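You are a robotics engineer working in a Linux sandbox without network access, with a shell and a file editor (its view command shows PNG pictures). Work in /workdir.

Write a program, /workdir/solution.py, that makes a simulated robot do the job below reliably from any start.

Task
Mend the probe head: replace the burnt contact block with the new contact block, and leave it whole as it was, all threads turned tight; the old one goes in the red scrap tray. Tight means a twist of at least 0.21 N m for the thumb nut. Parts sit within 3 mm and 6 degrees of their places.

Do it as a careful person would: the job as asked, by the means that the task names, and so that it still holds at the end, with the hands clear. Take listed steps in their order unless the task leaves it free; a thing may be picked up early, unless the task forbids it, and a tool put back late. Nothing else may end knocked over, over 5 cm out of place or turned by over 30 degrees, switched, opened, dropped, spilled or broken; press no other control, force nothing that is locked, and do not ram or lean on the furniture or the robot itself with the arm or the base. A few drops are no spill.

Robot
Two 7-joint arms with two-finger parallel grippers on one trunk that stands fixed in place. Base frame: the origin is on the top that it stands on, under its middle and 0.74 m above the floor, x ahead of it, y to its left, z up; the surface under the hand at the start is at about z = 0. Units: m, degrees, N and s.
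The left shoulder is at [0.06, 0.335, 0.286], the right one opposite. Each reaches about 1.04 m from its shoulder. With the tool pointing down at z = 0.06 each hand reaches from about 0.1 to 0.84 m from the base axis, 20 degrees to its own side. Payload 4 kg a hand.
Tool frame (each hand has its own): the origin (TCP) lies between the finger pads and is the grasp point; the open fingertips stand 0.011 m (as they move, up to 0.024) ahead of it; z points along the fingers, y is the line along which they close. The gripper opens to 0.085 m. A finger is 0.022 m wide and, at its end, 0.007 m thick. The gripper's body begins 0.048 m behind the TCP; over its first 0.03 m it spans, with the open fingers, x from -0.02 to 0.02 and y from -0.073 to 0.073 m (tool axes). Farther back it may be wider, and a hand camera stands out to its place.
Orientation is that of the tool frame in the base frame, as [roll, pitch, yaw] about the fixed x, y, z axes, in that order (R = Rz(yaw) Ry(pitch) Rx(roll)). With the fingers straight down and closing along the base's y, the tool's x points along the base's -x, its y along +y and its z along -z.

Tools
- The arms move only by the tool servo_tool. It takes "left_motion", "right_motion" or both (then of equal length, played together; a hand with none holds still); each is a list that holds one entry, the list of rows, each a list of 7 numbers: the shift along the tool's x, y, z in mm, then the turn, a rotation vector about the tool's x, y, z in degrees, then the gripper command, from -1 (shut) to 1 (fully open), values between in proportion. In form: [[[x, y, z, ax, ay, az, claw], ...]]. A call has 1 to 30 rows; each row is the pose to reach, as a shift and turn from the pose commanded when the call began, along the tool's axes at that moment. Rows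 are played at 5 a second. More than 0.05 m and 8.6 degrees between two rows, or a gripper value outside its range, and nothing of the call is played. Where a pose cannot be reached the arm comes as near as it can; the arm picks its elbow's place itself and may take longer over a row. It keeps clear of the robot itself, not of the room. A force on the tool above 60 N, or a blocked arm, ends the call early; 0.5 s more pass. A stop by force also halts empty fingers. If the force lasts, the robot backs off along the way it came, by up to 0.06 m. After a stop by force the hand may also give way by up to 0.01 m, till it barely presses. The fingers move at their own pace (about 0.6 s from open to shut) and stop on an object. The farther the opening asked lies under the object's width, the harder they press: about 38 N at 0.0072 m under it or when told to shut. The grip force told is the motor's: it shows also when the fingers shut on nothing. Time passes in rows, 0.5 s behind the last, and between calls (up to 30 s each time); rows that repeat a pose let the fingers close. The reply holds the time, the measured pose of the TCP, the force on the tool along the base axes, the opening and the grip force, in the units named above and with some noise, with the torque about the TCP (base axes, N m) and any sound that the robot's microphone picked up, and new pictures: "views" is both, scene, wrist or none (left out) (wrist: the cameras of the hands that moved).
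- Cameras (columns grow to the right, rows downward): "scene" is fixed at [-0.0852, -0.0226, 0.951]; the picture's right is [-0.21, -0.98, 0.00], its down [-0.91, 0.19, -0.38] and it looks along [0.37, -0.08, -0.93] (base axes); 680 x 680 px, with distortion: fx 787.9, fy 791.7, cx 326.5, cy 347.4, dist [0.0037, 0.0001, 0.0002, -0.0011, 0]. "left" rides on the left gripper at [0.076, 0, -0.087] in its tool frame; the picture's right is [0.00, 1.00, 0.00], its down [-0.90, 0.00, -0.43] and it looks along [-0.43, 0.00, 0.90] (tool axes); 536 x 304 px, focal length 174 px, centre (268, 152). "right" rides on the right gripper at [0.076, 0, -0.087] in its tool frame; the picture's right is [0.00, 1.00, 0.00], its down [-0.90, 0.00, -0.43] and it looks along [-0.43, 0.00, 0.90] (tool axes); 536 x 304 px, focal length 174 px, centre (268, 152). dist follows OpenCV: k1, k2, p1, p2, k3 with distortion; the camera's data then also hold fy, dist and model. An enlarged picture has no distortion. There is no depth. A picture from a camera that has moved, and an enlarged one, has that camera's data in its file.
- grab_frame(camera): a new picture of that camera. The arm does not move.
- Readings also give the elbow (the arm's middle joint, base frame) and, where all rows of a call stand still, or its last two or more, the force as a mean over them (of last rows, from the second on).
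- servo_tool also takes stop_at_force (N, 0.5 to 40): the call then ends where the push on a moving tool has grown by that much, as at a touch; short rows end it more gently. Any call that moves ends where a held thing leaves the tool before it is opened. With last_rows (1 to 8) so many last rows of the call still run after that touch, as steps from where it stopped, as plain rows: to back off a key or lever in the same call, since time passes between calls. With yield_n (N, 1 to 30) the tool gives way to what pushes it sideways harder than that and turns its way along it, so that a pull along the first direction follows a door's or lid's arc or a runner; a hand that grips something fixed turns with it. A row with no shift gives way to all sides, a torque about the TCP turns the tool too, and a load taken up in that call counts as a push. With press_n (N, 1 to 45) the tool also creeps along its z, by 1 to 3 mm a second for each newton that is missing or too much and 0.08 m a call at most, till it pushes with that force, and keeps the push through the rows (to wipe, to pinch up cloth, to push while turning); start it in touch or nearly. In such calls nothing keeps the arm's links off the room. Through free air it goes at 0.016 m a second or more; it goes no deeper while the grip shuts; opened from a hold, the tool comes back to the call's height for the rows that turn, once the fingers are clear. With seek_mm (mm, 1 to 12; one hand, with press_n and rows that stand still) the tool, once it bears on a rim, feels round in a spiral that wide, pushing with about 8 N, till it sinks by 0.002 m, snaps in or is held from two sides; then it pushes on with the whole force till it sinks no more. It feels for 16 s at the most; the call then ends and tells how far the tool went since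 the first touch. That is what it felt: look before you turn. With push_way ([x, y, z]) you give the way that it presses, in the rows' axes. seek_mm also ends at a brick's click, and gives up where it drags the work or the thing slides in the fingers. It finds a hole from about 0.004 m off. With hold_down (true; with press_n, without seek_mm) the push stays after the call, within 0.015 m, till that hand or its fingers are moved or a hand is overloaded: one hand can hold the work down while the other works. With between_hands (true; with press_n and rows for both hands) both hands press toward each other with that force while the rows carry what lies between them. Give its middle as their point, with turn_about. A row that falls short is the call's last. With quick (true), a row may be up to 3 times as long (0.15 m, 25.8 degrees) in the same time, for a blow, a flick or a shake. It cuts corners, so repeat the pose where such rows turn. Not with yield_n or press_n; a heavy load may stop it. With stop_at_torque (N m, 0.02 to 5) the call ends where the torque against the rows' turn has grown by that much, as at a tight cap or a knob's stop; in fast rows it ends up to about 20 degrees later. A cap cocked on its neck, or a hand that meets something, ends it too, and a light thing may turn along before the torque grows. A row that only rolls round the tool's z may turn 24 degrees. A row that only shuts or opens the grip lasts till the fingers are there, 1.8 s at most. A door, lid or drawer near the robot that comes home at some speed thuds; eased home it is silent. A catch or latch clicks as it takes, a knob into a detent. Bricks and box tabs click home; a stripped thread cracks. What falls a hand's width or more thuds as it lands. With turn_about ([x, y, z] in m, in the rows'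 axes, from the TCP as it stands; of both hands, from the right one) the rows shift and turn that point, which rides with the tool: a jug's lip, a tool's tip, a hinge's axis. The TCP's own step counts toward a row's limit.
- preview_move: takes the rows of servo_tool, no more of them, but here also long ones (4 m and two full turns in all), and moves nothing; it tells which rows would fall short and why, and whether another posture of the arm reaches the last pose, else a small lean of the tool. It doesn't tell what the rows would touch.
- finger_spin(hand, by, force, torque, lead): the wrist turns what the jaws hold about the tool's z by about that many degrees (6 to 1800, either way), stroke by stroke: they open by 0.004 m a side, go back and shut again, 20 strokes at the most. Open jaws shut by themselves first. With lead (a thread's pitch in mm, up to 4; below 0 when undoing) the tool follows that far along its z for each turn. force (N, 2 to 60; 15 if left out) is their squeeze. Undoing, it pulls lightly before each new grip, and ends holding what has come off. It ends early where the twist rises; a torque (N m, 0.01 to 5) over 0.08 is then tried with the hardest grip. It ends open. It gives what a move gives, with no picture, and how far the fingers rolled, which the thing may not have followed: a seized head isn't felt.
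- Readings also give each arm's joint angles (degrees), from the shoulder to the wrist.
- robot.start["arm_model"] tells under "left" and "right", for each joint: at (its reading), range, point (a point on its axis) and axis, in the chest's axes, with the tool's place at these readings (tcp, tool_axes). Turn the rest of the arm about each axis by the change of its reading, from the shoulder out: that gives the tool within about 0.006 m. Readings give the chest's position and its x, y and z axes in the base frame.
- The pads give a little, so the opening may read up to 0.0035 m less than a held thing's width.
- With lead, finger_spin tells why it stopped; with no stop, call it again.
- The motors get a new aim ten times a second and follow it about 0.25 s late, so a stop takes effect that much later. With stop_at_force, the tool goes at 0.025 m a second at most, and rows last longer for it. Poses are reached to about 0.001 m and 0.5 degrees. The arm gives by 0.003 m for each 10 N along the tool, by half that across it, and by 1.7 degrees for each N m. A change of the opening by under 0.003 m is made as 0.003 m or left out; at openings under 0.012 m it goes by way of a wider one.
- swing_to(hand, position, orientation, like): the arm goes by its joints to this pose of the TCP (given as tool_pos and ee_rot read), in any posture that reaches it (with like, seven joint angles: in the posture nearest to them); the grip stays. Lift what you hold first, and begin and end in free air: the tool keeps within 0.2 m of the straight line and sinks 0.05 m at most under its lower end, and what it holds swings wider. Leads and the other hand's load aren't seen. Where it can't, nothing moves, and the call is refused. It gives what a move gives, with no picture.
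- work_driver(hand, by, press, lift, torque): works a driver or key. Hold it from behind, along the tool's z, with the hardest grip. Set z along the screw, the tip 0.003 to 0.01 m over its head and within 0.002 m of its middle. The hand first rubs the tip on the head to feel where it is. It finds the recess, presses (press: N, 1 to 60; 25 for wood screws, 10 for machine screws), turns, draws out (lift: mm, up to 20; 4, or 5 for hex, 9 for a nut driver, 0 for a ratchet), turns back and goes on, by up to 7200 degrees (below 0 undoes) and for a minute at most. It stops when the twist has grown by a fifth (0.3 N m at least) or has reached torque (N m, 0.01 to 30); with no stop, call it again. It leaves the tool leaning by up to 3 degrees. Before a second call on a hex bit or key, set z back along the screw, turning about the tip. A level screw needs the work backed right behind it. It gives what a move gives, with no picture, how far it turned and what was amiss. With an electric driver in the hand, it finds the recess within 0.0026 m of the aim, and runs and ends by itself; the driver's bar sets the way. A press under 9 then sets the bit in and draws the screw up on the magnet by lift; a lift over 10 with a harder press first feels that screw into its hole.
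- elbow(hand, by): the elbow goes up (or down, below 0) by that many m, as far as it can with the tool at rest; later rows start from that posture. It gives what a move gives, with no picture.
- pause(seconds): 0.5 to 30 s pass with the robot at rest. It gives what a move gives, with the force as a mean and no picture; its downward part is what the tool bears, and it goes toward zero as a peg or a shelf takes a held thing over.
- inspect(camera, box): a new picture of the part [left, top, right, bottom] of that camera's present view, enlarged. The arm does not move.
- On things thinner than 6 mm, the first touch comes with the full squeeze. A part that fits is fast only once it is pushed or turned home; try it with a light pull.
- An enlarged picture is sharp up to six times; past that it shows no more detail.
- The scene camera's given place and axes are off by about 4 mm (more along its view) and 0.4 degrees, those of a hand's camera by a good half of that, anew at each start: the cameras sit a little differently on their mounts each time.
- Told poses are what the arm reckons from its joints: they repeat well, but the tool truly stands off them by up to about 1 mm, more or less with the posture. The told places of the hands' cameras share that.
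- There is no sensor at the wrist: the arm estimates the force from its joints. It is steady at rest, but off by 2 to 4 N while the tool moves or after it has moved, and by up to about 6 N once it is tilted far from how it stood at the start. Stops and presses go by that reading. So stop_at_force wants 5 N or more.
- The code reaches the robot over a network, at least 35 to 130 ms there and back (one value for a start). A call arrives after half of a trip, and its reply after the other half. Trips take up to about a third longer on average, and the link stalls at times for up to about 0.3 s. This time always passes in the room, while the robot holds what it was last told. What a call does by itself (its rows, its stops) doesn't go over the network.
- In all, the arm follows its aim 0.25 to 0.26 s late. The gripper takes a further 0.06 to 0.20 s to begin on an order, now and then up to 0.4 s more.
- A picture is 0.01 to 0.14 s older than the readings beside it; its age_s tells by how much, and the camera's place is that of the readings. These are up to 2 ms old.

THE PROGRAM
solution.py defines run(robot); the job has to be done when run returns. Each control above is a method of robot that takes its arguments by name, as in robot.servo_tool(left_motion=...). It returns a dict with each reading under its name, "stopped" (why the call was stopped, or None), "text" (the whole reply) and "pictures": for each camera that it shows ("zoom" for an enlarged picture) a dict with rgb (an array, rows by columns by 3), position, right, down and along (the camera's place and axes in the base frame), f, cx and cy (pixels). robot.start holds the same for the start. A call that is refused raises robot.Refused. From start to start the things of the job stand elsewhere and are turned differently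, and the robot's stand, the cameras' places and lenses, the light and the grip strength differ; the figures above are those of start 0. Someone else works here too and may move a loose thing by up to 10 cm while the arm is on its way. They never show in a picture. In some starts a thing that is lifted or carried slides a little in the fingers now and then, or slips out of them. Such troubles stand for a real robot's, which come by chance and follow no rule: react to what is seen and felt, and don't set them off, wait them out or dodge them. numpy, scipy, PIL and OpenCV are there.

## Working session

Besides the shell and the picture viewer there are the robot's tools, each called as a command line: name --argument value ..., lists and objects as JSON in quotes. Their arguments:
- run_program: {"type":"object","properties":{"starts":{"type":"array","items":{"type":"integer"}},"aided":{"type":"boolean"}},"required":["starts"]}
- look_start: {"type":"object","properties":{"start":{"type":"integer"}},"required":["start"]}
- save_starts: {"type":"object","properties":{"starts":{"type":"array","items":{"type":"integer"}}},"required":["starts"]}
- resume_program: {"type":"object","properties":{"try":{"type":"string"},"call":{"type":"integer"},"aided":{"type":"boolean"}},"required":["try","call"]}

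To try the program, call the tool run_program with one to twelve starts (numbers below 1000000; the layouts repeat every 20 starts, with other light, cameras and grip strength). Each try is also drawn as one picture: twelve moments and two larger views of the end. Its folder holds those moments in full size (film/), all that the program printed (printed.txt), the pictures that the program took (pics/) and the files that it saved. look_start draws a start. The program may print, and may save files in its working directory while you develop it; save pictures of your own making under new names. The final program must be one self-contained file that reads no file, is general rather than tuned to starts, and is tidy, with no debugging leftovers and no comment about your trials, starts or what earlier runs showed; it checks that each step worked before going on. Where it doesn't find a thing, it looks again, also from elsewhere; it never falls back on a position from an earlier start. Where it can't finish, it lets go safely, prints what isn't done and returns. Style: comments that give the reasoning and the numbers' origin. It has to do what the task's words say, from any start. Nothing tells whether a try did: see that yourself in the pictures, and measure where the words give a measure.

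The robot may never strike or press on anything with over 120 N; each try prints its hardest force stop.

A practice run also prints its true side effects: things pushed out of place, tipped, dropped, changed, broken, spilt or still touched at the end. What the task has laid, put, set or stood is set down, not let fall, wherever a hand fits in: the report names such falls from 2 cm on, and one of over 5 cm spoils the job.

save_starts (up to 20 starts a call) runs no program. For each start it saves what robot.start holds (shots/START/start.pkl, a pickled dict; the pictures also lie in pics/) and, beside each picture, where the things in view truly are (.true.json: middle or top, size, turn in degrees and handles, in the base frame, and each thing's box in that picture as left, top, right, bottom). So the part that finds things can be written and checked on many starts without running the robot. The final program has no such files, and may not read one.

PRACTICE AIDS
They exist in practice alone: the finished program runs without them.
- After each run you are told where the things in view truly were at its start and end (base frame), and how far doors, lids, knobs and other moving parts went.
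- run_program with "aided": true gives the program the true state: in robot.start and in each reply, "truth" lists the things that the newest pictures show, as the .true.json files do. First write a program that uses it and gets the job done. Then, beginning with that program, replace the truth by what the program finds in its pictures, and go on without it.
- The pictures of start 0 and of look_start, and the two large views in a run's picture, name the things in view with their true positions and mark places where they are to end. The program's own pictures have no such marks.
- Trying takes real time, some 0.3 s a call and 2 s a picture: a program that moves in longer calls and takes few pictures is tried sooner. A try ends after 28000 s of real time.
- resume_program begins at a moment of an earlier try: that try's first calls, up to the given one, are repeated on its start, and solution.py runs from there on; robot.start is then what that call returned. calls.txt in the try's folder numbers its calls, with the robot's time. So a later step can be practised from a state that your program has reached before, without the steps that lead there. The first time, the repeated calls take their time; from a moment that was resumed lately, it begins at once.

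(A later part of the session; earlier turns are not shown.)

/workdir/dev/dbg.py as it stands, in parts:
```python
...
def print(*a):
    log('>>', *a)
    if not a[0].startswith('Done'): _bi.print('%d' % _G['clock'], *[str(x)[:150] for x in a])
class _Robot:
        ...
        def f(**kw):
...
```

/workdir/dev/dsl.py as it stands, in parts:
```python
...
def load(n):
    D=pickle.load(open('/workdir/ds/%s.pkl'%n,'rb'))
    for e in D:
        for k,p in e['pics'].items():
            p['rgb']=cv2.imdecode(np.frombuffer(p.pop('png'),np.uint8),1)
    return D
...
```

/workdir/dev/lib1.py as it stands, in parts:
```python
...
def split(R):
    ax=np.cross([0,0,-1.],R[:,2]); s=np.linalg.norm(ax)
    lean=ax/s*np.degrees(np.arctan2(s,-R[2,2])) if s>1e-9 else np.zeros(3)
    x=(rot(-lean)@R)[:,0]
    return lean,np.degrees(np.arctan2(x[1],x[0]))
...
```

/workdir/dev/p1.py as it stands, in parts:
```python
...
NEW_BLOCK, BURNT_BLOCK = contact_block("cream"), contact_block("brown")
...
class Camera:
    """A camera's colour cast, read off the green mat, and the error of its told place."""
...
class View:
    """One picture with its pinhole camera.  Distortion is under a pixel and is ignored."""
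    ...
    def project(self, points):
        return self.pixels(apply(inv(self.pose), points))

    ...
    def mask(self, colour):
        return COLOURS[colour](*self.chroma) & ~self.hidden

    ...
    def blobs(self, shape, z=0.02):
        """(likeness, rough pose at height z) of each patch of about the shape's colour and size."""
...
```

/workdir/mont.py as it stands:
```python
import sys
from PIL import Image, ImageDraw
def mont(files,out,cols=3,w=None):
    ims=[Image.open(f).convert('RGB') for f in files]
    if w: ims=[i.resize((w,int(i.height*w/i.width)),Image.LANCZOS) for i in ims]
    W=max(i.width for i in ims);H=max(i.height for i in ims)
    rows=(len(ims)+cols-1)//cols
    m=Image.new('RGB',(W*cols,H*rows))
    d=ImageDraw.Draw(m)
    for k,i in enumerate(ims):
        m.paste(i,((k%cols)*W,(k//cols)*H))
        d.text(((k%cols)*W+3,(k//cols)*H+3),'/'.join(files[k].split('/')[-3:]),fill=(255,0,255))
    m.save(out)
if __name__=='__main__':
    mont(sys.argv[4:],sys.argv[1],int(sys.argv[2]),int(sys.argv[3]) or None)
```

View /workdir/runs/021_start40/film.png

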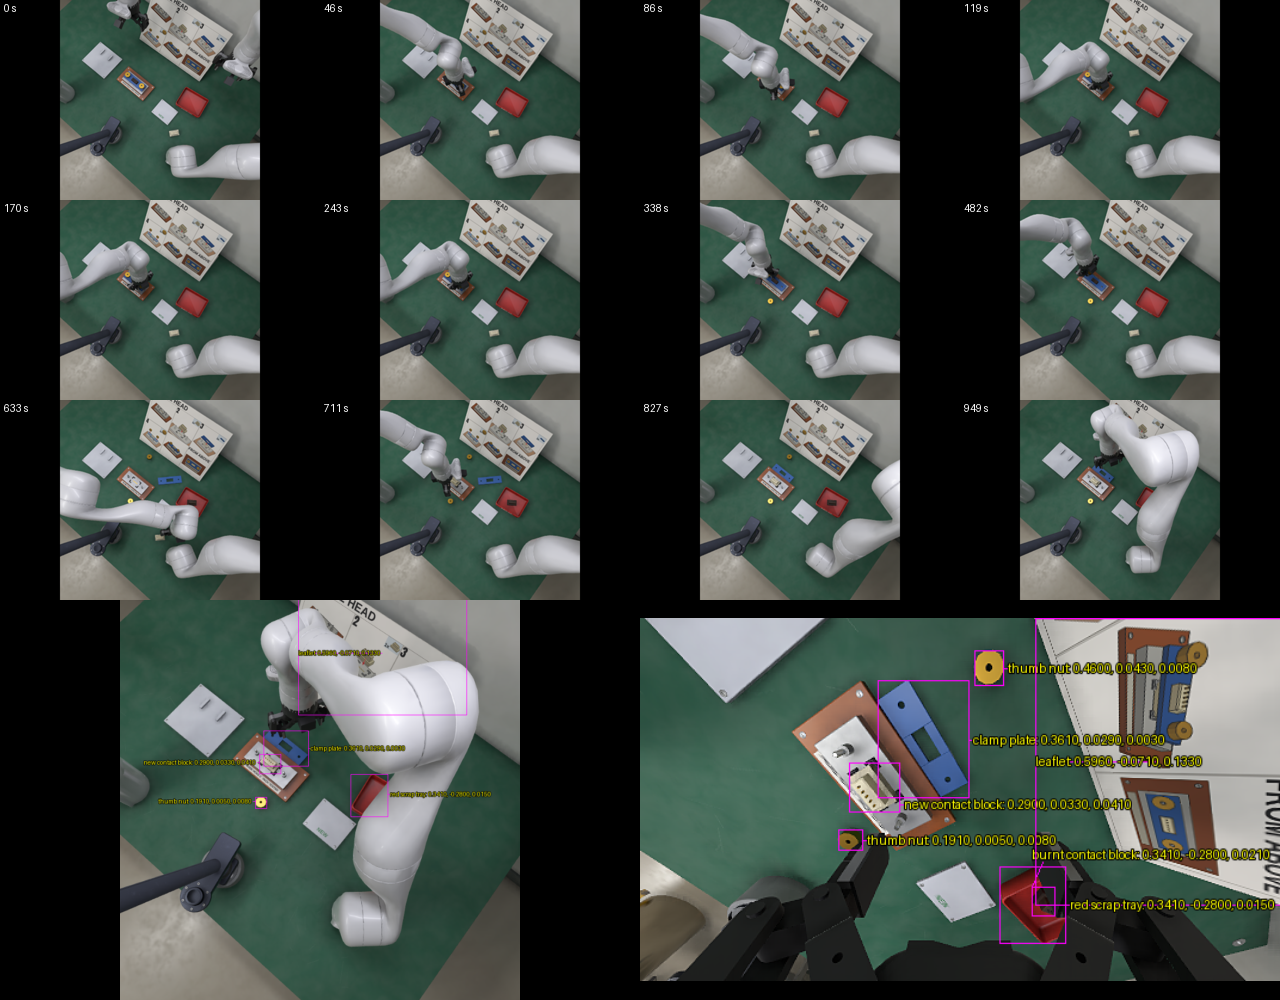

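```bash
cd /workdir && grep -n -v "fit2\|stroke\|fit1\|closed\|preview" runs/021_start40/log.txt | sed -n '/INJECTED drop of clamp/,$p' | cut -c1-220 | head -40; ls runs/021_start40/pics | tail -12
```

```text
385: 740.4 >>   INJECTED drop of clamp plate tilt 0
386: 744.5 EXAM clamp plate 0 0.00 None
392: 748.6 EXAM clamp plate 0 0.88 [354.9  30.6   8.4] y-100.7 t15.7
393: 748.6 >>   the left hand cannot get at the clamp plate
394: 758.0 parked left [360.3 441.4 418.7] y19.5 t179.9 [-3.1, 0.5, 17.8, 85.5, -0.1, 94.0, 1.4]
395: 766.5 elbow ['right hand out of reach, approached as far as the arm can: row 1'] [17.7, -23.1]
401: 768.6 EXAM clamp plate 0 0.89 [354.7  29.    7.9] y-100.2 t14.1
402: 768.6 PICK clamp plate w 0.04 tilt 0 sq False [350.6 -21.   27.2] y79.8 t165.9 twist 33 gap 0.058 hold [50.   0.  19.8] y180.0 t180.0
403: 776.5 elbow ['right hand out of reach, approached as far as the arm can: row 1'] [17.7, -11.9]
404: 776.5 still clamp plate True
405: 781.7 servo_tool ['stops so far: 1, the hardest at 60 N', 'stopped in row 1 (right hand): the force on the tool passed its limit at 60 N (the readings are from after the stop); the commanded pose is now the measured
406: 783.0 servo_tool ['stops so far: 1, the hardest at 60 N'] [17.7, -12.1]
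407: 783.0 >>   the jaws missed the clamp plate
408: 784.4 servo_tool ['stops so far: 1, the hardest at 60 N'] [17.7, -13.1]
409: 785.6 servo_tool ['stops so far: 1, the hardest at 60 N'] [17.7, -13.1]
410: 788.4 servo_tool ['stops so far: 1, the hardest at 60 N'] [17.7, -2.9]
411: 790.4 servo_tool ['stops so far: 1, the hardest at 60 N'] [17.7, -2.3]
417: 790.4 EXAM clamp plate 0 0.82 [360.8  28.2   3. ] y79.6 t0.0
418: 790.4 >>   the right hand cannot get at the clamp plate
419: 794.7 servo_tool ['stops so far: 1, the hardest at 60 N'] [17.7, -2.6]
420: 800.8 servo_tool ['stops so far: 1, the hardest at 60 N'] [17.7, 30.7]
421: 801.7 elbow ['right hand out of reach, approached as far as the arm can: row 1', 'stops so far: 1, the hardest at 60 N'] [17.7, 30.6]
422: 801.7 parked right [ 481.2 -520.5  419. ] y-23.7 t179.8 [-6.9, 22.2, 30.6, 60.2, -11.4, 100.4, 9.9]
423: 807.2 servo_tool ['stops so far: 1, the hardest at 60 N'] [-12.5, 30.6]
424: 809.2 servo_tool ['stops so far: 1, the hardest at 60 N'] [-13.6, 30.6]
430: 809.2 EXAM clamp plate 0 0.69 [360.6  30.    3. ] y79.3 t0.0
431: 815.0 servo_tool ['stops so far: 1, the hardest at 60 N'] [10.2, 30.6]
432: 817.0 servo_tool ['stops so far: 1, the hardest at 60 N'] [10.2, 30.6]
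438: 817.0 EXAM clamp plate 100 0.76 [360.7  29.7   3. ] y-101.1 t0.0
439: 817.0 >>   the left hand cannot get at the clamp plate
440: 821.1 servo_tool ['stops so far: 1, the hardest at 60 N'] [10.6, 30.6]
441: 826.8 servo_tool ['stops so far: 1, the hardest at 60 N'] [35.7, 30.6]
442: 827.8 servo_tool ['stops so far: 1, the hardest at 60 N'] [35.7, 30.6]
443: 828.7 elbow ['left hand out of reach, approached as far as the arm can: row 1', 'stops so far: 1, the hardest at 60 N'] [35.7, 30.6]
444: 828.7 parked left [360.  439.7 419.7] y19.5 t179.9 [15.3, -0.3, 35.7, 86.0, 0.3, 94.1, 0.9]
445: 835.5 servo_tool ['stops so far: 1, the hardest at 60 N'] [35.7, -7.2]
446: 837.5 servo_tool ['stops so far: 1, the hardest at 60 N'] [35.7, -6.6]
452: 837.5 EXAM clamp plate 0 0.82 [360.7  28.1   3. ] y79.5 t0.0
453: 837.5 >>   the right hand cannot get at the clamp plate
454: 841.4 servo_tool ['stops so far: 1, the hardest at 60 N'] [35.7, -7.0]
626_left.json
626_left.png
627_zoom.json
627_zoom.png
633_right.json
633_right.png
634_zoom.json
634_zoom.png
636_right.json
636_right.png
637_zoom.json
637_zoom.png
```

View /workdir/runs/021_start56/film.png

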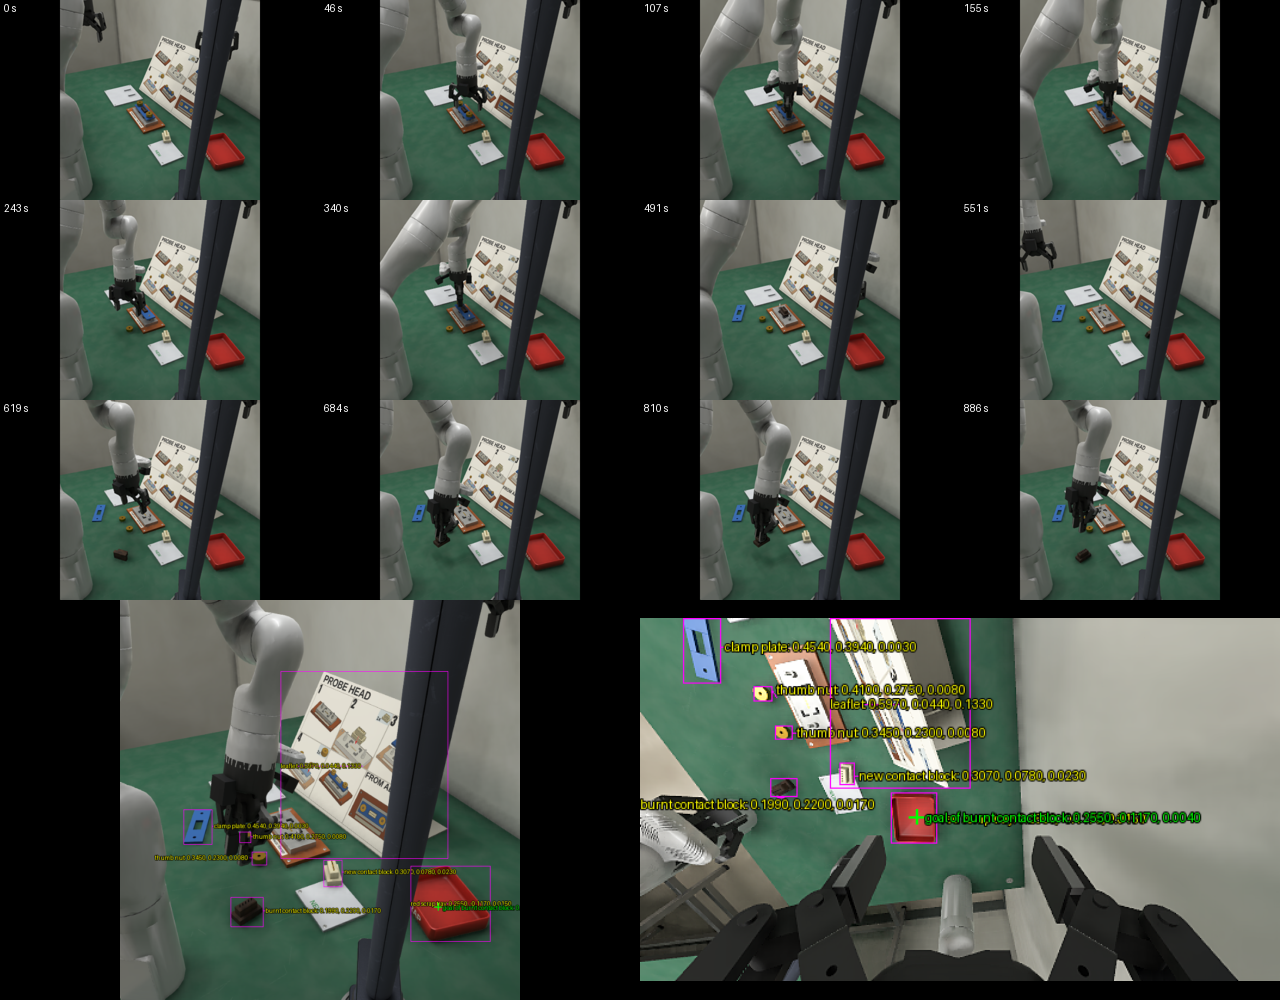

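```bash
cd /workdir && grep -v "fit2\|stroke\|fit1\|closed\|servo_tool \['stops so far: [0-9], the hardest at [0-9]* N'\]" runs/021_start56/log.txt | sed -n '/INJECTED drop of burnt/,$p' | cut -c1-200 | head -70; grep parked runs/020_*/log.txt | cut -c1-150
```

```text
 520.1 >>   INJECTED drop of burnt block tilt 0
 525.6 EXAM burnt block 0 0.00 None
 529.1 EXAM burnt block 0 0.00 [335.9 -22.8  26.1] y-41.1 t37.8
 537.9 EXAM burnt block 0 0.00 None
 550.6 elbow ['left hand out of reach, approached as far as the arm can: row 1'] [30.2, 2.7]
 553.4 >>   the burnt block is nowhere to be seen
 558.1 parked left [480.4  98.4 419. ] y-29.2 t179.6 [36.9, 24.0, 14.7, 55.7, -5.7, 100.9, 4.7]
 562.9 EXAM burnt block 0 0.00 None
 566.4 EXAM burnt block 0 0.77 [336.8 -23.5  12.5] y-42.5 t110.7
 566.4 PICK burnt block w 0.036 tilt 0 sq False [326.  -34.6  25.1] y48.3 t159.2 twist 0 gap 0.054 hold [10.  -0.  17.3] y90.0 t90.0
 575.0 still burnt block True
 589.5 elbow ['right hand out of reach, approached as far as the arm can: row 1'] [14.7, -14.9]
 595.2 servo_tool ["stopped in row 11 (right hand): the force on the tool changed by as much as was asked; the commanded pose now lies on the row's line, as far along as the tool got"] [14.7, -14.2]
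 595.2 TOUCH burnt block [0.3 0.1 2.2] fz 1.7 hold [10.  -0.  17.3] y90.0 t90.0
 604.7 servo_tool ['right hand out of reach, approached as far as the arm can: row 2 (row 2: the arm would meet the other arm; short by 0.018 m and 0.0 degrees)'] [14.7, -113.9]
 608.5 servo_tool ['the right upper arm leant on something, up to 82 N', 'hardest press of base, trunk or arm so far: 53 N', 'stops so far: 1', 'stopped in row 17 (left hand): the arm was blocked (han
 608.5 >>   stopped in row 17 (left hand): the arm was blocked (hand on the other arm); the commanded pose is now the measured one
 610.3 servo_tool ['hardest press of base, trunk or arm so far: 53 N', 'stops so far: 1'] [15.5, -64.7]
 611.3 servo_tool ['hardest press of base, trunk or arm so far: 53 N', 'stops so far: 1'] [15.5, -64.2]
 613.9 elbow ['right hand out of reach, approached as far as the arm can: row 1', 'hardest press of base, trunk or arm so far: 53 N', 'stops so far: 1'] [15.5, -8.4]
 613.9 parked right [ 499.7 -139.2  419.4] y24.1 t179.8 [18.9, 24.1, -8.4, 55.3, 3.7, 100.6, -1.8]
 618.7 servo_tool ['hardest press of base, trunk or arm so far: 53 N', 'stops so far: 1'] [8.5, -8.5]
 620.5 servo_tool ['hardest press of base, trunk or arm so far: 53 N', 'stops so far: 1'] [13.3, -8.5]
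 622.3 servo_tool ['hardest press of base, trunk or arm so far: 53 N', 'stops so far: 1'] [-5.3, -8.5]
 622.3 EXAM burnt block 0 0.88 [203.7 225.9  14.3] y74.6 t90.1
 622.3 PICK burnt block w 0.036 tilt 60 sq False [220.9 221.   26.2] y-15.0 t149.9 twist 20 gap 0.054 hold [-9.5 -0.  19.3] y-90.0 t120.0
 629.8 servo_tool ['hardest press of base, trunk or arm so far: 53 N', 'stops so far: 1'] [-5.3, -8.5]
 632.7 servo_tool ['hardest press of base, trunk or arm so far: 53 N', 'stops so far: 1'] [6.6, -8.5]
 632.7 still burnt block True
 636.6 servo_tool ['hardest press of base, trunk or arm so far: 53 N', 'stops so far: 1'] [6.0, -8.5]
 637.7 servo_tool ['hardest press of base, trunk or arm so far: 53 N', 'stops so far: 1'] [6.0, -8.5]
 640.3 servo_tool ['hardest press of base, trunk or arm so far: 53 N', 'stops so far: 1'] [7.4, -8.5]
 640.3 preview 11 left hand would fall short: row 10, 11 (row 10: the arm would meet the robot's body; short by 0.001 m and 3.0 degrees; no clear posture reaches the last pose from here; it does with 
 645.7 servo_tool ['hardest press of base, trunk or arm so far: 53 N', 'stops so far: 1'] [-34.0, -8.5]
 647.6 elbow ['left hand out of reach, approached as far as the arm can: row 1', 'hardest press of base, trunk or arm so far: 53 N', 'stops so far: 1'] [-3.0, -8.5]
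 650.5 servo_tool ['hardest press of base, trunk or arm so far: 53 N', 'stops so far: 1'] [-20.8, -8.5]
 653.4 servo_tool ['hardest press of base, trunk or arm so far: 53 N', 'stops so far: 1', "stopped in row 12 (left hand): the force on the tool changed by as much as was asked; the commanded pose now 
 653.4 TOUCH burnt block [0.1 0.1 0.4] fz 0.1 hold [-9.5 -0.  19.3] y-90.0 t120.0
 654.6 servo_tool ['hardest press of base, trunk or arm so far: 53 N', 'stops so far: 1'] [-25.6, -8.5]
 655.9 servo_tool ['hardest press of base, trunk or arm so far: 53 N', 'stops so far: 1'] [-30.0, -8.5]
 657.1 servo_tool ['hardest press of base, trunk or arm so far: 53 N', 'stops so far: 1'] [-30.0, -8.5]
 662.3 servo_tool ['hardest press of base, trunk or arm so far: 53 N', 'stops so far: 1'] [-39.8, -8.5]
 663.7 elbow ['left hand out of reach, approached as far as the arm can: row 1', 'hardest press of base, trunk or arm so far: 53 N', 'stops so far: 1'] [-39.2, -8.5]
 665.6 servo_tool ['hardest press of base, trunk or arm so far: 53 N', 'stops so far: 1'] [-48.3, -8.5]
 667.8 elbow ['left hand out of reach, approached as far as the arm can: row 1', 'hardest press of base, trunk or arm so far: 53 N', 'stops so far: 1'] [-27.5, -8.5]
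 667.8 EXAM burnt block 0 0.83 [199.7 219.6  16.5] y-40.6 t0.0
 667.8 PICK burnt block w 0.016 tilt -15 sq False [198.9 220.3  39.9] y-40.6 t165.0 twist 0 gap 0.034 hold [ 7.  -0.  22.3] y-0.0 t165.0
 674.6 servo_tool ['hardest press of base, trunk or arm so far: 53 N', 'stops so far: 1'] [-27.6, -8.5]
 676.7 servo_tool ['hardest press of base, trunk or arm so far: 53 N', 'stops so far: 1'] [-25.2, -8.5]
 676.7 still burnt block True
 680.2 servo_tool ['hardest press of base, trunk or arm so far: 53 N', 'stops so far: 1'] [-17.3, -8.5]
 681.3 servo_tool ['hardest press of base, trunk or arm so far: 53 N', 'stops so far: 1'] [-17.3, -8.5]
 683.9 servo_tool ['hardest press of base, trunk or arm so far: 53 N', 'stops so far: 1'] [-25.9, -8.5]
 685.5 servo_tool ['hardest press of base, trunk or arm so far: 53 N', 'stops so far: 1'] [-25.5, -8.5]
 688.4 servo_tool ['hardest press of base, trunk or arm so far: 53 N', 'stops so far: 1'] [-19.7, -8.5]
 691.3 servo_tool ['hardest press of base, trunk or arm so far: 53 N', 'stops so far: 1', "stopped in row 12 (left hand): the force on the tool changed by as much as was asked; the commanded pose now 
 691.3 TOUCH burnt block [ 0.1 -0.5  0.5] fz 2 hold [ 7.  -0.  22.3] y-0.0 t165.0
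 692.3 servo_tool ['hardest press of base, trunk or arm so far: 53 N', 'stops so far: 1'] [-16.8, -8.5]
 693.4 servo_tool ['hardest press of base, trunk or arm so far: 53 N', 'stops so far: 1'] [-24.7, -8.5]
 694.8 servo_tool ['hardest press of base, trunk or arm so far: 53 N', 'stops so far: 1'] [-24.8, -8.5]
 696.8 servo_tool ['hardest press of base, trunk or arm so far: 53 N', 'stops so far: 1'] [-10.6, -8.5]
 698.7 servo_tool ['hardest press of base, trunk or arm so far: 53 N', 'stops so far: 1'] [-28.2, -8.5]
 698.7 EXAM burnt block 0 0.85 [200.1 219.7  16.5] y-39.8 t0.0
 698.7 PICK burnt block w 0.016 tilt -15 sq False [199.3 220.3  39.9] y-39.8 t165.0 twist 0 gap 0.034 hold [ 7.  -0.  22.3] y-0.0 t165.0
 705.8 servo_tool ['hardest press of base, trunk or arm so far: 53 N', 'stops so far: 1'] [-28.0, -8.5]
 708.0 servo_tool ['hardest press of base, trunk or arm so far: 53 N', 'stops so far: 1'] [-25.8, -8.5]
 708.0 still burnt block True
 711.4 servo_tool ['hardest press of base, trunk or arm so far: 53 N', 'stops so far: 1'] [-17.6, -8.5]
 712.5 servo_tool ['hardest press of base, trunk or arm so far: 53 N', 'stops so far: 1'] [-17.4, -8.5]
 715.1 servo_tool ['hardest press of base, trunk or arm so far: 53 N', 'stops so far: 1'] [-25.8, -8.5]
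runs/020_start14/log.txt:   7.7 parked left [240.6 600.1 449.7] y55.6 t179.9 [-32.7, 1.4, 24.8, 79.0, -0.6, 99.7, 1.8]
runs/020_start18/log.txt:   8.5 parked left [240.3 580.2 450.3] y53.6 t179.8 [-23.4, -1.0, 30.7, 81.1, 0.5, 99.9, 0.5]
runs/020_start19/log.txt:   8.5 parked left [239.9 620.2 449.8] y57.9 t179.9 [-29.1, 4.1, 32.8, 76.6, -2.2, 100.0, 3.6]
runs/020_start20/log.txt:  11.5 parked right [ 480.  -520.   450.3] y-23.7 t179.7 [-36.3, 23.7, -22.5, 51.7, 8.9, 106.1, -5.7]
runs/020_start22/log.txt:   8.8 parked left [280.2 560.1 449.7] y46.1 t180.0 [16.5, -0.6, 63.5, 80.6, 0.5, 99.7, 0.9]
runs/020_start25/log.txt:   9.9 parked left [320.1 499.9 450. ] y32.3 t179.9 [-25.6, -0.2, 7.6, 80.5, 0.2, 99.6, 0.9]
runs/020_start27/log.txt:   8.9 parked left [239.9 600.1 450. ] y55.8 t179.9 [-38.7, 1.5, 18.9, 78.8, -0.6, 99.7, 1.6]
runs/020_start28/log.txt:   9.0 parked right [ 500.3 -220.3  450.5] y14.6 t179.8 [9.3, 21.2, -7.9, 54.1, 2.7, 104.9, -1.3]
runs/020_start29/log.txt:   8.2 parked left [180.  620.  449.8] y67.3 t179.7 [-21.3, -1.1, 45.8, 81.1, 1.0, 99.5, 0.0]
runs/020_start32/log.txt:   9.7 parked left [300.1 520.3 449.6] y37.8 t179.8 [-33.4, -0.6, 5.4, 81.0, -0.2, 99.6, 0.9]
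runs/020_start32/log.txt: 646.5 parked right [ 417.7 -520.2  449.8] y-27.3 t179.9 [-174.5, -20.1, -120.6, 63.5, -17.9, 105.2, 20.2]
runs/020_start32/log.txt: 690.0 parked left [299.9 520.2 449.5] y37.6 t179.9 [-9.7, -1.3, 28.3, 81.5, 0.6, 99.8, 0.5]
runs/020_start37/log.txt:   9.2 parked right [ 400.1 -320.1  449.8] y2.3 t179.9 [-17.8, 5.1, -21.8, 75.4, 1.8, 99.9, -1.2]
runs/020_start41/log.txt:  10.6 parked left [280.  540.  449.3] y44.5 t179.9 [74.1, 4.1, 126.5, 82.5, -3.2, 100.0, 7.4]
runs/020_start41/log.txt: 530.0 parked right [ 439.7 -100.4  450.7] y31.9 t179.7 [34.6, 19.0, 6.3, 56.9, -2.3, 104.0, 2.7]
runs/020_start41/log.txt: 582.7 parked left [339.9 599.2 450.8] y44.6 t179.8 [100.6, -13.0, 136.0, 69.0, 9.0, 101.4, -6.6]
runs/020_start41/log.txt: 671.7 parked right [442.1 -99.6 450.9] y32.3 t179.9 [35.3, 19.7, 7.4, 56.0, -2.4, 104.6, 3.3]
runs/020_start41/log.txt: 721.4 parked left [399.4 660.2 450.8] y44.9 t179.9 [129.4, -24.1, 173.1, 49.4, 3.0, 106.6, 0.4]
runs/020_start41/log.txt: 802.5 parked right [ 439.9 -100.5  449.6] y31.7 t179.9 [45.4, 19.5, 24.5, 57.6, -8.3, 104.3, 7.5]
runs/020_start41/log.txt: 853.2 parked left [340.7 600.3 449.6] y44.3 t179.8 [100.9, -13.1, 136.4, 69.0, 9.0, 101.3, -6.3]
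runs/020_start41/log.txt: 944.7 parked right [441.7 -99.7 449.1] y32.4 t179.6 [33.1, 19.3, 4.1, 56.7, -1.7, 103.9, 2.7]
runs/020_start41/log.txt: 993.8 parked left [521.1 381.1 449.2] y6.5 t179.8 [152.2, -24.8, 143.6, 52.9, 15.1, 106.4, -8.1]
```

```bash
cd /workdir && awk '$1>519 && $1<567' runs/021_start56/log.txt | cut -c1-260 | head -40; echo; grep -v "stroke\|fit1\|closed" runs/021_start51/log.txt | sed -n '/INJECTED drop of burnt/,$p' | cut -c1-200 | head -50
```

```text
 520.1 >>   INJECTED drop of burnt block tilt 0
 525.6 EXAM burnt block 0 0.00 None
 529.1 fit2 burnt con 0.64 [338.3 -19.4  24.9] y-43.3 t0.0 ERR [ 0.3  3.6 13.9] y-0.3 t112
 529.1 fit2 burnt con 0.63 [336.2 -17.4  20.6] y134.3 t11.1 ERR [-1.8  5.6  9.6] y-2.7 t112
 529.1 fit2 burnt con 0.68 [335.9 -22.8  11.9] y-41.1 t37.8 ERR [-2.1  0.2  0.9] y1.9 t112
 529.1 fit2 burnt con 0.60 [336.  -13.3  14.7] y130.0 t28.3 ERR [-2.   9.7  3.7] y-7.0 t112
 529.1 fit2 burnt con 0.62 [335.5 -22.7   6.6] y-42.8 t47.1 ERR [-2.5  0.3 -4.4] y0.2 t112
 529.1 fit2 burnt con 0.59 [336.1 -12.7  12.4] y129.0 t37.6 ERR [-1.9 10.3  1.4] y-8.0 t112
 529.1 fit2 burnt con 0.65 [338.1 -23.3  12.4] y-42.5 t110.9 ERR [ 0.1 -0.3  1.4] y0.5 t112
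 529.1 fit2 burnt con 0.60 [336.7 -24.3  11.6] y-25.6 t98.9 ERR [-1.3 -1.3  0.6] y17.4 t112
 529.1 fit2 burnt con 0.65 [338.  -23.1  11.6] y-42.3 t111.7 ERR [-0.  -0.1  0.6] y0.7 t112
 529.1 fit2 burnt con 0.60 [336.7 -24.3  11.6] y-25.6 t99.0 ERR [-1.3 -1.3  0.6] y17.4 t112
 529.1 fit2 burnt con 0.64 [337.7 -23.4  11.3] y-42.8 t114.0 ERR [-0.3 -0.4  0.3] y0.2 t112
 529.1 fit2 burnt con 0.52 [337.2 -20.2  -1.4] y131.9 t149.1 ERR [ -0.8   2.8 -12.4] y-5.1 t112
 529.1 fit2 burnt con 0.57 [338.7 -18.8   1.8] y136.2 t173.0 ERR [ 0.7  4.2 -9.2] y-0.8 t112
 529.1 EXAM burnt block 0 0.00 [335.9 -22.8  26.1] y-41.1 t37.8
 537.9 EXAM burnt block 0 0.00 None
 550.6 elbow ['left hand out of reach, approached as far as the arm can: row 1'] [30.2, 2.7]
 553.4 >>   the burnt block is nowhere to be seen
 558.1 parked left [480.4  98.4 419. ] y-29.2 t179.6 [36.9, 24.0, 14.7, 55.7, -5.7, 100.9, 4.7]
 562.9 EXAM burnt block 0 0.00 None
 566.4 fit2 burnt con 0.65 [341.8 -17.3  36.8] y136.9 t0.0 ERR [ 3.8  5.7 25.8] y-0.1 t112
 566.4 fit2 burnt con 0.66 [340.  -18.9  32.6] y136.9 t11.1 ERR [ 2.   4.1 21.6] y-0.1 t112
 566.4 fit2 burnt con 0.70 [344.6 -14.1  31.6] y137.0 t36.0 ERR [ 6.6  8.9 20.6] y-0.0 t112
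 566.4 fit2 burnt con 0.66 [337.3 -16.6  32. ] y141.7 t27.0 ERR [-0.7  6.4 21. ] y4.7 t112
 566.4 fit2 burnt con 0.67 [343.4 -14.4  28. ] y137.9 t37.2 ERR [ 5.4  8.6 17. ] y0.9 t112
 566.4 fit2 burnt con 0.64 [336.7 -17.   28.2] y142.3 t32.0 ERR [-1.3  6.  17.2] y5.3 t112
 566.4 fit2 burnt con 0.77 [336.8 -23.5  12.1] y-42.5 t110.7 ERR [-1.2 -0.5  1.1] y0.5 t112
 566.4 fit2 burnt con 0.54 [345.  -16.   23.2] y-64.3 t97.8 ERR [ 7.   7.  12.2] y-21.3 t112
 566.4 fit2 burnt con 0.77 [336.8 -23.5  12.1] y-42.5 t110.7 ERR [-1.2 -0.5  1.1] y0.5 t112
 566.4 fit2 burnt con 0.54 [346.1 -19.6  23.4] y146.2 t130.0 ERR [ 8.1  3.4 12.4] y9.2 t112
 566.4 fit2 burnt con 0.73 [336.8 -23.8  12. ] y-42.8 t114.1 ERR [-1.2 -0.8  1. ] y0.2 t112
 566.4 fit2 burnt con 0.61 [338.3 -23.7  19.1] y144.3 t128.4 ERR [ 0.3 -0.7  8.1] y7.3 t112
 566.4 fit2 burnt con 0.55 [343.9 -15.6  22.4] y-42.0 t167.6 ERR [ 5.9  7.4 11.4] y1.0 t112
 566.4 EXAM burnt block 0 0.77 [336.8 -23.5  12.5] y-42.5 t110.7
 566.4 PICK burnt block w 0.036 tilt 0 sq False [326.  -34.6  25.1] y48.3 t159.2 twist 0 gap 0.054 hold [10.  -0.  17.3] y90.0 t90.0

 730.3 >>   INJECTED drop of burnt block tilt 34
 735.3 EXAM burnt block 0 0.00 None
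 738.0 EXAM burnt block 0 0.00 None
 740.4 EXAM burnt block 0 0.00 None
 749.6 EXAM burnt block 0 0.00 None
 753.3 >>   the burnt block is nowhere to be seen
 759.5 parked right [ 499.7 -139.7  420.7] y24.1 t179.8 [31.1, 23.8, 14.6, 55.7, -6.1, 101.1, 5.3]
 767.0 EXAM burnt block 0 0.00 None
 771.1 fit2 burnt con 0.87 [285.2  31.5  16.5] y-37.8 t0.0 ERR [ 1.2  1.5 -0.5] y0.2 t0
 771.1 fit2 burnt con 0.87 [285.2  31.5  16.5] y-37.8 t0.2 ERR [ 1.2  1.5 -0.5] y0.2 t0
 771.1 fit2 burnt con 0.73 [284.6  30.2  18.6] y-37.9 t3.7 ERR [0.6 0.2 1.6] y0.1 t0
 771.1 fit2 burnt con 0.77 [285.3  31.   15.1] y-38.8 t4.7 ERR [ 1.3  1.  -1.9] y-0.8 t0
 771.1 fit2 burnt con 0.61 [285.8  27.2   9. ] y-29.6 t41.3 ERR [ 1.8 -2.8 -8. ] y8.4 t0
 771.1 fit2 burnt con 0.60 [289.7  31.6   8.4] y-44.3 t39.4 ERR [ 5.7  1.6 -8.6] y-6.3 t0
 771.1 fit2 burnt con 0.56 [283.5  28.3   0.5] y-37.8 t89.2 ERR [ -0.5  -1.7 -16.5] y0.2 t0
 771.1 fit2 burnt con 0.52 [290.9  30.2   6.7] y-42.6 t56.6 ERR [  6.9   0.2 -10.3] y-4.6 t0
 771.1 fit2 burnt con 0.49 [285.8  34.9   3.3] y141.0 t110.0 ERR [  1.8   4.9 -13.7] y-1.0 t0
 771.1 fit2 burnt con 0.49 [281.9  34.3   6.7] y-42.5 t123.2 ERR [ -2.1   4.3 -10.3] y-4.5 t0
 771.1 fit2 burnt con 0.69 [285.2  31.5  -4.5] y-37.8 t179.7 ERR [  1.2   1.5 -21.5] y0.2 t0
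 771.1 fit2 burnt con 0.69 [285.2  31.6  -4.5] y-37.8 t179.6 ERR [  1.2   1.6 -21.5] y0.2 t0
 771.1 fit2 burnt con 0.69 [285.2  31.6  -4.5] y142.2 t179.6 ERR [  1.2   1.6 -21.5] y0.2 t0
 771.1 EXAM burnt block 0 0.87 [285.2  31.5  16.5] y-37.8 t0.0
 771.1 PICK burnt block w 0.016 tilt 0 sq True [285.2  31.5  39. ] y-37.8 t180.0 twist 15 gap 0.034 hold [ 0.  -0.  22.5] y-0.0 t180.0
 779.6 still burnt block True
 789.6 still scrap tray True
 795.4 servo_tool ["stopped in row 12 (left hand): the force on the tool changed by as much as was asked; the commanded pose now lies on the row's line, as far along as the tool got"] [-21.8, 14.6]
 795.4 TOUCH burnt block [ 0.7 -0.6 -0.3] fz 1.7 hold [ 0.  -0.  22.5] y-0.0 t180.0
 802.4 fit2 burnt con 0.86 [ 174.7 -128.2   20.3] y-76.4 t0.0 ERR [ 1.7  1.8 -0.7] y0.6 t0
 802.4 fit2 burnt con 0.80 [ 174.6 -128.9   20.3] y-76.3 t1.3 ERR [ 1.6  1.1 -0.7] y0.7 t0
 802.4 fit2 burnt con 0.68 [ 173.8 -128.4   17.2] y-76.0 t16.6 ERR [ 0.8  1.6 -3.8] y1.0 t0
 802.4 fit2 burnt con 0.83 [ 175.  -129.5   20.2] y-76.3 t3.6 ERR [ 2.   0.5 -0.8] y0.7 t0
 802.4 fit2 burnt con 0.61 [ 179.1 -130.6   12.4] y96.1 t41.1 ERR [ 6.1 -0.6 -8.6] y-6.9 t0
 802.4 fit2 burnt con 0.63 [ 172.7 -132.8   10.9] y-66.5 t45.0 ERR [ -0.3  -2.8 -10.1] y10.5 t0
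 802.4 fit2 burnt con 0.57 [ 179.2 -128.3    4.9] y103.6 t82.8 ERR [  6.2   1.7 -16.1] y0.6 t0
 802.4 fit2 burnt con 0.53 [ 179.1 -133.    10.7] y-90.2 t63.1 ERR [  6.1  -3.  -10.3] y-13.2 t0
 802.4 fit2 burnt con 0.49 [ 169.8 -130.3   17.1] y-74.9 t98.7 ERR [-3.2 -0.3 -3.9] y2.1 t0
 802.4 fit2 burnt con 0.53 [ 177.9 -123.1    8.9] y-68.5 t132.1 ERR [  4.9   6.9 -12.1] y8.5 t0
 802.4 fit2 burnt con 0.70 [ 174.9 -128.8   -0.7] y103.6 t179.7 ERR [  1.9   1.2 -21.7] y0.6 t0
 802.4 fit2 burnt con 0.63 [ 175.2 -130.4    1. ] y104.9 t164.3 ERR [  2.2  -0.4 -20. ] y1.9 t0
 802.4 fit2 burnt con 0.70 [ 174.9 -128.8   -0.7] y-76.4 t179.7 ERR [  1.9   1.2 -21.7] y0.6 t0
 802.4 EXAM burnt block 0 0.86 [ 174.7 -128.2   20.3] y-76.4 t0.0
 802.4 >> Done: put the burnt block in the tray
 817.9 parked left [499.4 500.6 419.9] y20.7 t179.8 [-9.6, 23.0, 21.1, 57.6, -8.2, 100.8, 7.0]
 826.4 fit2 new conta 0.88 [106.6 159.3  16.5] y-8.5 t0.0 ERR [-0.4  0.3 -0.5] y-0.5 t0
 826.4 fit2 new conta 0.87 [106.7 159.4  16.8] y-8.6 t0.9 ERR [-0.3  0.4 -0.2] y-0.6 t0
 826.4 fit2 new conta 0.80 [107.5 163.2  15.2] y171.2 t25.2 ERR [ 0.5  4.2 -1.8] y-0.8 t0
 826.4 fit2 new conta 0.83 [105.1 159.7  17.1] y172.5 t5.4 ERR [-1.9  0.7  0.1] y0.5 t0
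 826.4 fit2 new conta 0.77 [107.6 163.4  13.4] y171.2 t28.5 ERR [ 0.6  4.4 -3.6] y-0.8 t0
 826.4 fit2 new conta 0.70 [102.1 160.6  14.4] y175.3 t26.2 ERR [-4.9  1.6 -2.6] y3.3 t0
 826.4 fit2 new conta 0.62 [106.3 156.9   7.2] y-9.0 t84.6 ERR [-0.7 -2.1 -9.8] y-1.0 t0
```

```bash
cd /workdir && awk '$0 ~ / 7[2-5][0-9]\.[0-9]/' runs/021_start51/calls.txt | cut -c1-110 | grep -v servo | head -40
```

```text
433 732.9 s preview_move
435 735.4 s grab_frame
436 735.4 s grab_frame
437 735.5 s grab_frame
438 735.6 s preview_move
440 738.1 s grab_frame
441 738.2 s preview_move
443 740.4 s grab_frame
444 740.5 s preview_move
446 744.6 s grab_frame
447 744.7 s grab_frame
448 744.8 s preview_move
450 747.7 s grab_frame
451 747.8 s inspect
453 749.6 s grab_frame
454 749.8 s preview_move
456 753.4 s grab_frame
457 753.5 s grab_frame
460 759.6 s preview_move
```

```bash
cd /workdir && ls runs/021_start51/pics | grep png | grep "^4[345]" ; python mont.py /tmp/a.png 3 536 $(ls runs/021_start51/pics/4[345]*png | grep -v scene) $(ls runs/021_start51/pics/43*scene.png | head -1)
```

```text
433_right.png
434_scene.png
444_right.png
445_zoom.png
447_right.png
448_zoom.png
451_right.png
452_zoom.png
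454_right.png
455_zoom.png
458_right.png
459_zoom.png
```

```bash
cd /workdir && ls runs/021_start51/pics | grep png | tr '\n' ' ' | cut -c1-4000; grep -c . runs/021_start51/calls.txt; cat runs/021_start51/pics/433_right.json | head -c 600
```

```text
000_left.png 000_right.png 000_scene.png 008_right.png 009_zoom.png 011_right.png 012_zoom.png 016_right.png 017_zoom.png 019_right.png 020_zoom.png 023_zoom.png 024_zoom.png 026_zoom.png 027_zoom.png 030_zoom.png 031_zoom.png 033_zoom.png 034_zoom.png 037_zoom.png 038_zoom.png 040_zoom.png 041_zoom.png 045_zoom.png 046_zoom.png 050_right.png 051_zoom.png 053_right.png 054_zoom.png 058_right.png 059_zoom.png 061_right.png 062_zoom.png 066_zoom.png 075_zoom.png 083_zoom.png 091_zoom.png 099_zoom.png 106_zoom.png 114_zoom.png 124_zoom.png 133_zoom.png 142_zoom.png 149_right.png 150_scene.png 161_right.png 162_zoom.png 164_right.png 165_zoom.png 168_right.png 169_zoom.png 171_right.png 172_zoom.png 176_zoom.png 183_zoom.png 190_zoom.png 197_zoom.png 204_zoom.png 210_zoom.png 219_zoom.png 228_zoom.png 237_zoom.png 246_zoom.png 261_right.png 262_right.png 263_scene.png 266_right.png 267_scene.png 271_right.png 272_zoom.png 274_right.png 275_zoom.png 281_left.png 282_zoom.png 284_left.png 285_zoom.png 289_zoom.png 293_left.png 294_scene.png 306_right.png 307_zoom.png 310_right.png 311_zoom.png 315_zoom.png 319_right.png 320_scene.png 331_right.png 332_zoom.png 334_right.png 335_zoom.png 373_zoom.png 377_right.png 378_scene.png 389_right.png 390_zoom.png 392_right.png 393_zoom.png 397_zoom.png 402_right.png 403_scene.png 413_right.png 414_zoom.png 416_right.png 417_zoom.png 420_right.png 421_zoom.png 423_right.png 424_zoom.png 429_zoom.png 433_right.png 434_scene.png 444_right.png 445_zoom.png 447_right.png 448_zoom.png 451_right.png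 452_zoom.png 454_right.png 455_zoom.png 458_right.png 459_zoom.png 461_right.png 462_zoom.png 468_zoom.png 479_right.png 480_right.png 481_scene.png 484_right.png 487_right.png 490_right.png 491_scene.png 494_right.png 495_zoom.png 497_right.png 500_right.png 501_scene.png 507_left.png 508_left.png 509_scene.png 512_left.png 513_zoom.png 515_left.png 516_zoom.png 520_zoom.png 526_zoom.png 534_left.png 535_zoom.png 537_left.png 538_zoom.png 545_right.png 546_zoom.png 548_right.png 549_zoom.png 554_zoom.png 566_right.png 567_zoom.png 569_right.png 570_zoom.png 574_zoom.png 579_zoom.png 581_zoom.png 589_right.png 590_zoom.png 592_right.png 593_zoom.png 596_right.png 597_zoom.png 600_right.png 601_zoom.png 605_zoom.png 610_zoom.png 612_zoom.png 620_right.png 621_zoom.png 623_right.png 624_zoom.png 627_right.png 628_zoom.png 630_right.png 631_zoom.png 635_zoom.png 641_zoom.png 643_zoom.png 651_zoom.png 657_zoom.png 664_zoom.png 670_zoom.png 676_zoom.png 683_zoom.png 692_right.png 693_zoom.png 695_right.png 696_zoom.png 699_right.png 700_zoom.png 702_right.png 703_zoom.png 707_zoom.png 712_zoom.png 714_zoom.png 724_zoom.png 730_zoom.png 736_zoom.png 743_zoom.png 749_zoom.png 755_zoom.png 764_right.png 765_zoom.png 767_right.png 768_zoom.png 772_zoom.png 810_zoom.png 849_zoom.png 888_zoom.png 918_zoom.png 930_zoom.png 940_right.png 941_zoom.png 943_right.png 944_zoom.png 949_right.png 950_zoom.png 952_right.png 953_zoom.png 956_right.png 957_zoom.png 959_right.png 960_zoom.png 963_right.png 964_zoom.png 967_right.png 968_zoom.png 
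913
{"position": [0.4275, 0.1623, 0.1769], "right": [0.5051, -0.8632, 0.0004], "down": [-0.7797, -0.456, 0.4292], "along": [-0.3703, -0.217, -0.9033], "f": 174.1, "cx": 268.0, "cy": 152.0, "age_s": 0.03}
```

```bash
cd /workdir/runs/021_start51/pics && python /workdir/mont.py /tmp/a.png 3 536 479_right.png 484_right.png 487_right.png 490_right.png 494_right.png 495_zoom.png 497_right.png 500_right.png 512_left.png && python /workdir/mont.py /tmp/b.png 2 600 481_scene.png 501_scene.png
```

```text
(no output)
```

View /tmp/a.png

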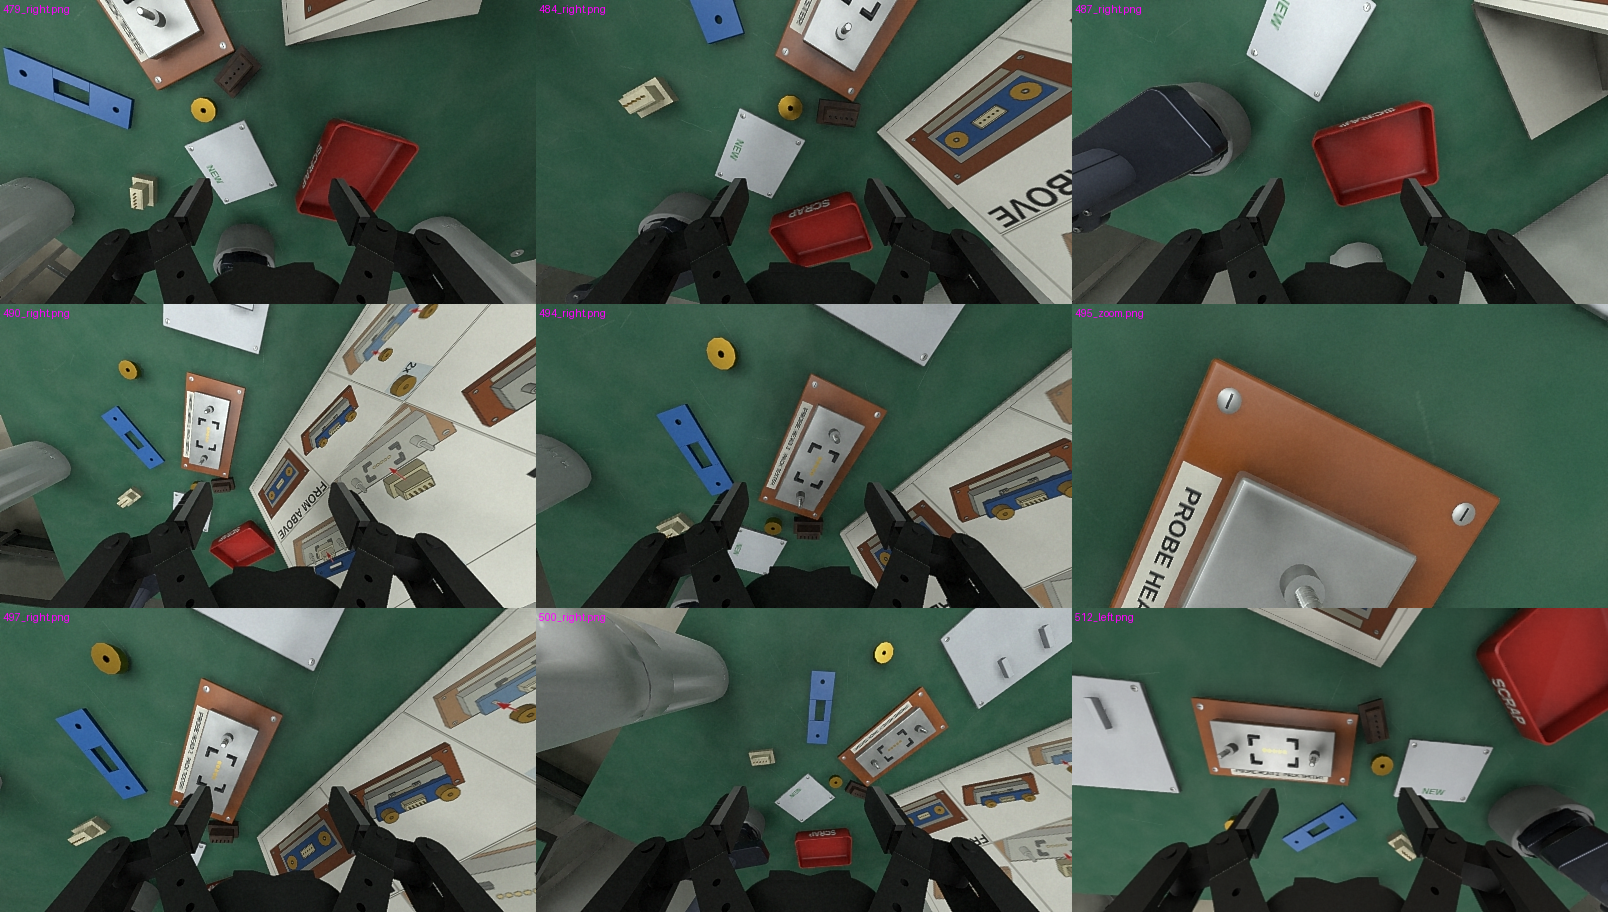

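```bash
cd /workdir/dev && cat > t12.py <<'E'
import sys,json,glob
from p1 import *
from PIL import Image
def pic(f):
    d=json.load(open(f[:-4]+'.json')); d['rgb']=np.array(Image.open(f).convert('RGB')); return d
class R:
    def __init__(s,run): s.start={'pictures':{n:pic(f'{run}/pics/000_{n}.png') for n in ('left','right','scene')}}
if __name__=='__main__':
    run='../runs/021_start51'; r=R(run); ims=[]
    for n in '479_right 484_right 490_right 494_right 500_right 512_left'.split():
        v=View(pic(f'{run}/pics/{n}.png'),Camera(r,n[4:]))
        im=v.rgb.copy(); im[v.mask('brown')]=(255,0,255)
        for q,T in v.blobs(BURNT_BLOCK): cv2.circle(im,tuple(np.int32(v.project(T[:3,3]))),12,(0,255,255))
        ims.append(im)
        a,b,g=v.chroma
        for p in ((0.285,0.031,0.02),):
            u,w=np.int32(v.project(np.array(p))); s=np.s_[w-5:w+6,u-5:u+6]
            print(n,[np.percentile(c[s],(10,50,90)).round(2) for c in (a,b,g)])
        m=v.mask('brown'); m[max(w-30,0):w+30,u-30:u+30]=0; m&=np.hypot(*(np.mgrid[:304,:536]-np.array([w,u])[:,None,None]))<120
        print('   else',m.sum(),[np.percentile(c[m],(10,50,90)).round(2) for c in (a,b,g)])
    Image.fromarray(np.vstack([np.hstack(ims[:3]),np.hstack(ims[3:])])).save('/tmp/a.png')
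E
python t12.py
```

```text
479_right [array([0.08, 0.1 , 0.13]), array([-0.15, -0.13, -0.11]), array([0.53, 0.56, 0.63])]
   else 940 [array([0.15, 0.27, 0.35]), array([-0.34, -0.22, -0.16]), array([0.55, 0.64, 0.8 ])]
484_right [array([0.1 , 0.13, 0.17]), array([-0.21, -0.15, -0.13]), array([0.34, 0.43, 0.46])]
   else 2797 [array([0.14, 0.31, 0.39]), array([-0.32, -0.24, -0.11]), array([0.54, 0.74, 0.81])]
490_right [array([-0.06,  0.13,  0.2 ]), array([-0.22, -0.16, -0.14]), array([0.33, 0.58, 0.7 ])]
   else 827 [array([0.12, 0.29, 0.43]), array([-0.36, -0.26, -0.19]), array([0.54, 0.65, 0.82])]
494_right [array([0.08, 0.13, 0.2 ]), array([-0.26, -0.17, -0.12]), array([0.21, 0.36, 0.46])]
   else 1240 [array([0.11, 0.25, 0.42]), array([-0.38, -0.29, -0.16]), array([0.48, 0.63, 0.79])]
500_right [array([-0.05,  0.14,  0.19]), array([-0.23, -0.17, -0.14]), array([0.3 , 0.46, 0.58])]
   else 1149 [array([0.13, 0.29, 0.42]), array([-0.37, -0.26, -0.13]), array([0.49, 0.69, 0.82])]
512_left [array([0.14, 0.16, 0.18]), array([-0.17, -0.15, -0.14]), array([0.48, 0.54, 0.58])]
   else 1277 [array([0.18, 0.31, 0.43]), array([-0.33, -0.26, -0.16]), array([0.56, 0.69, 0.82])]
```

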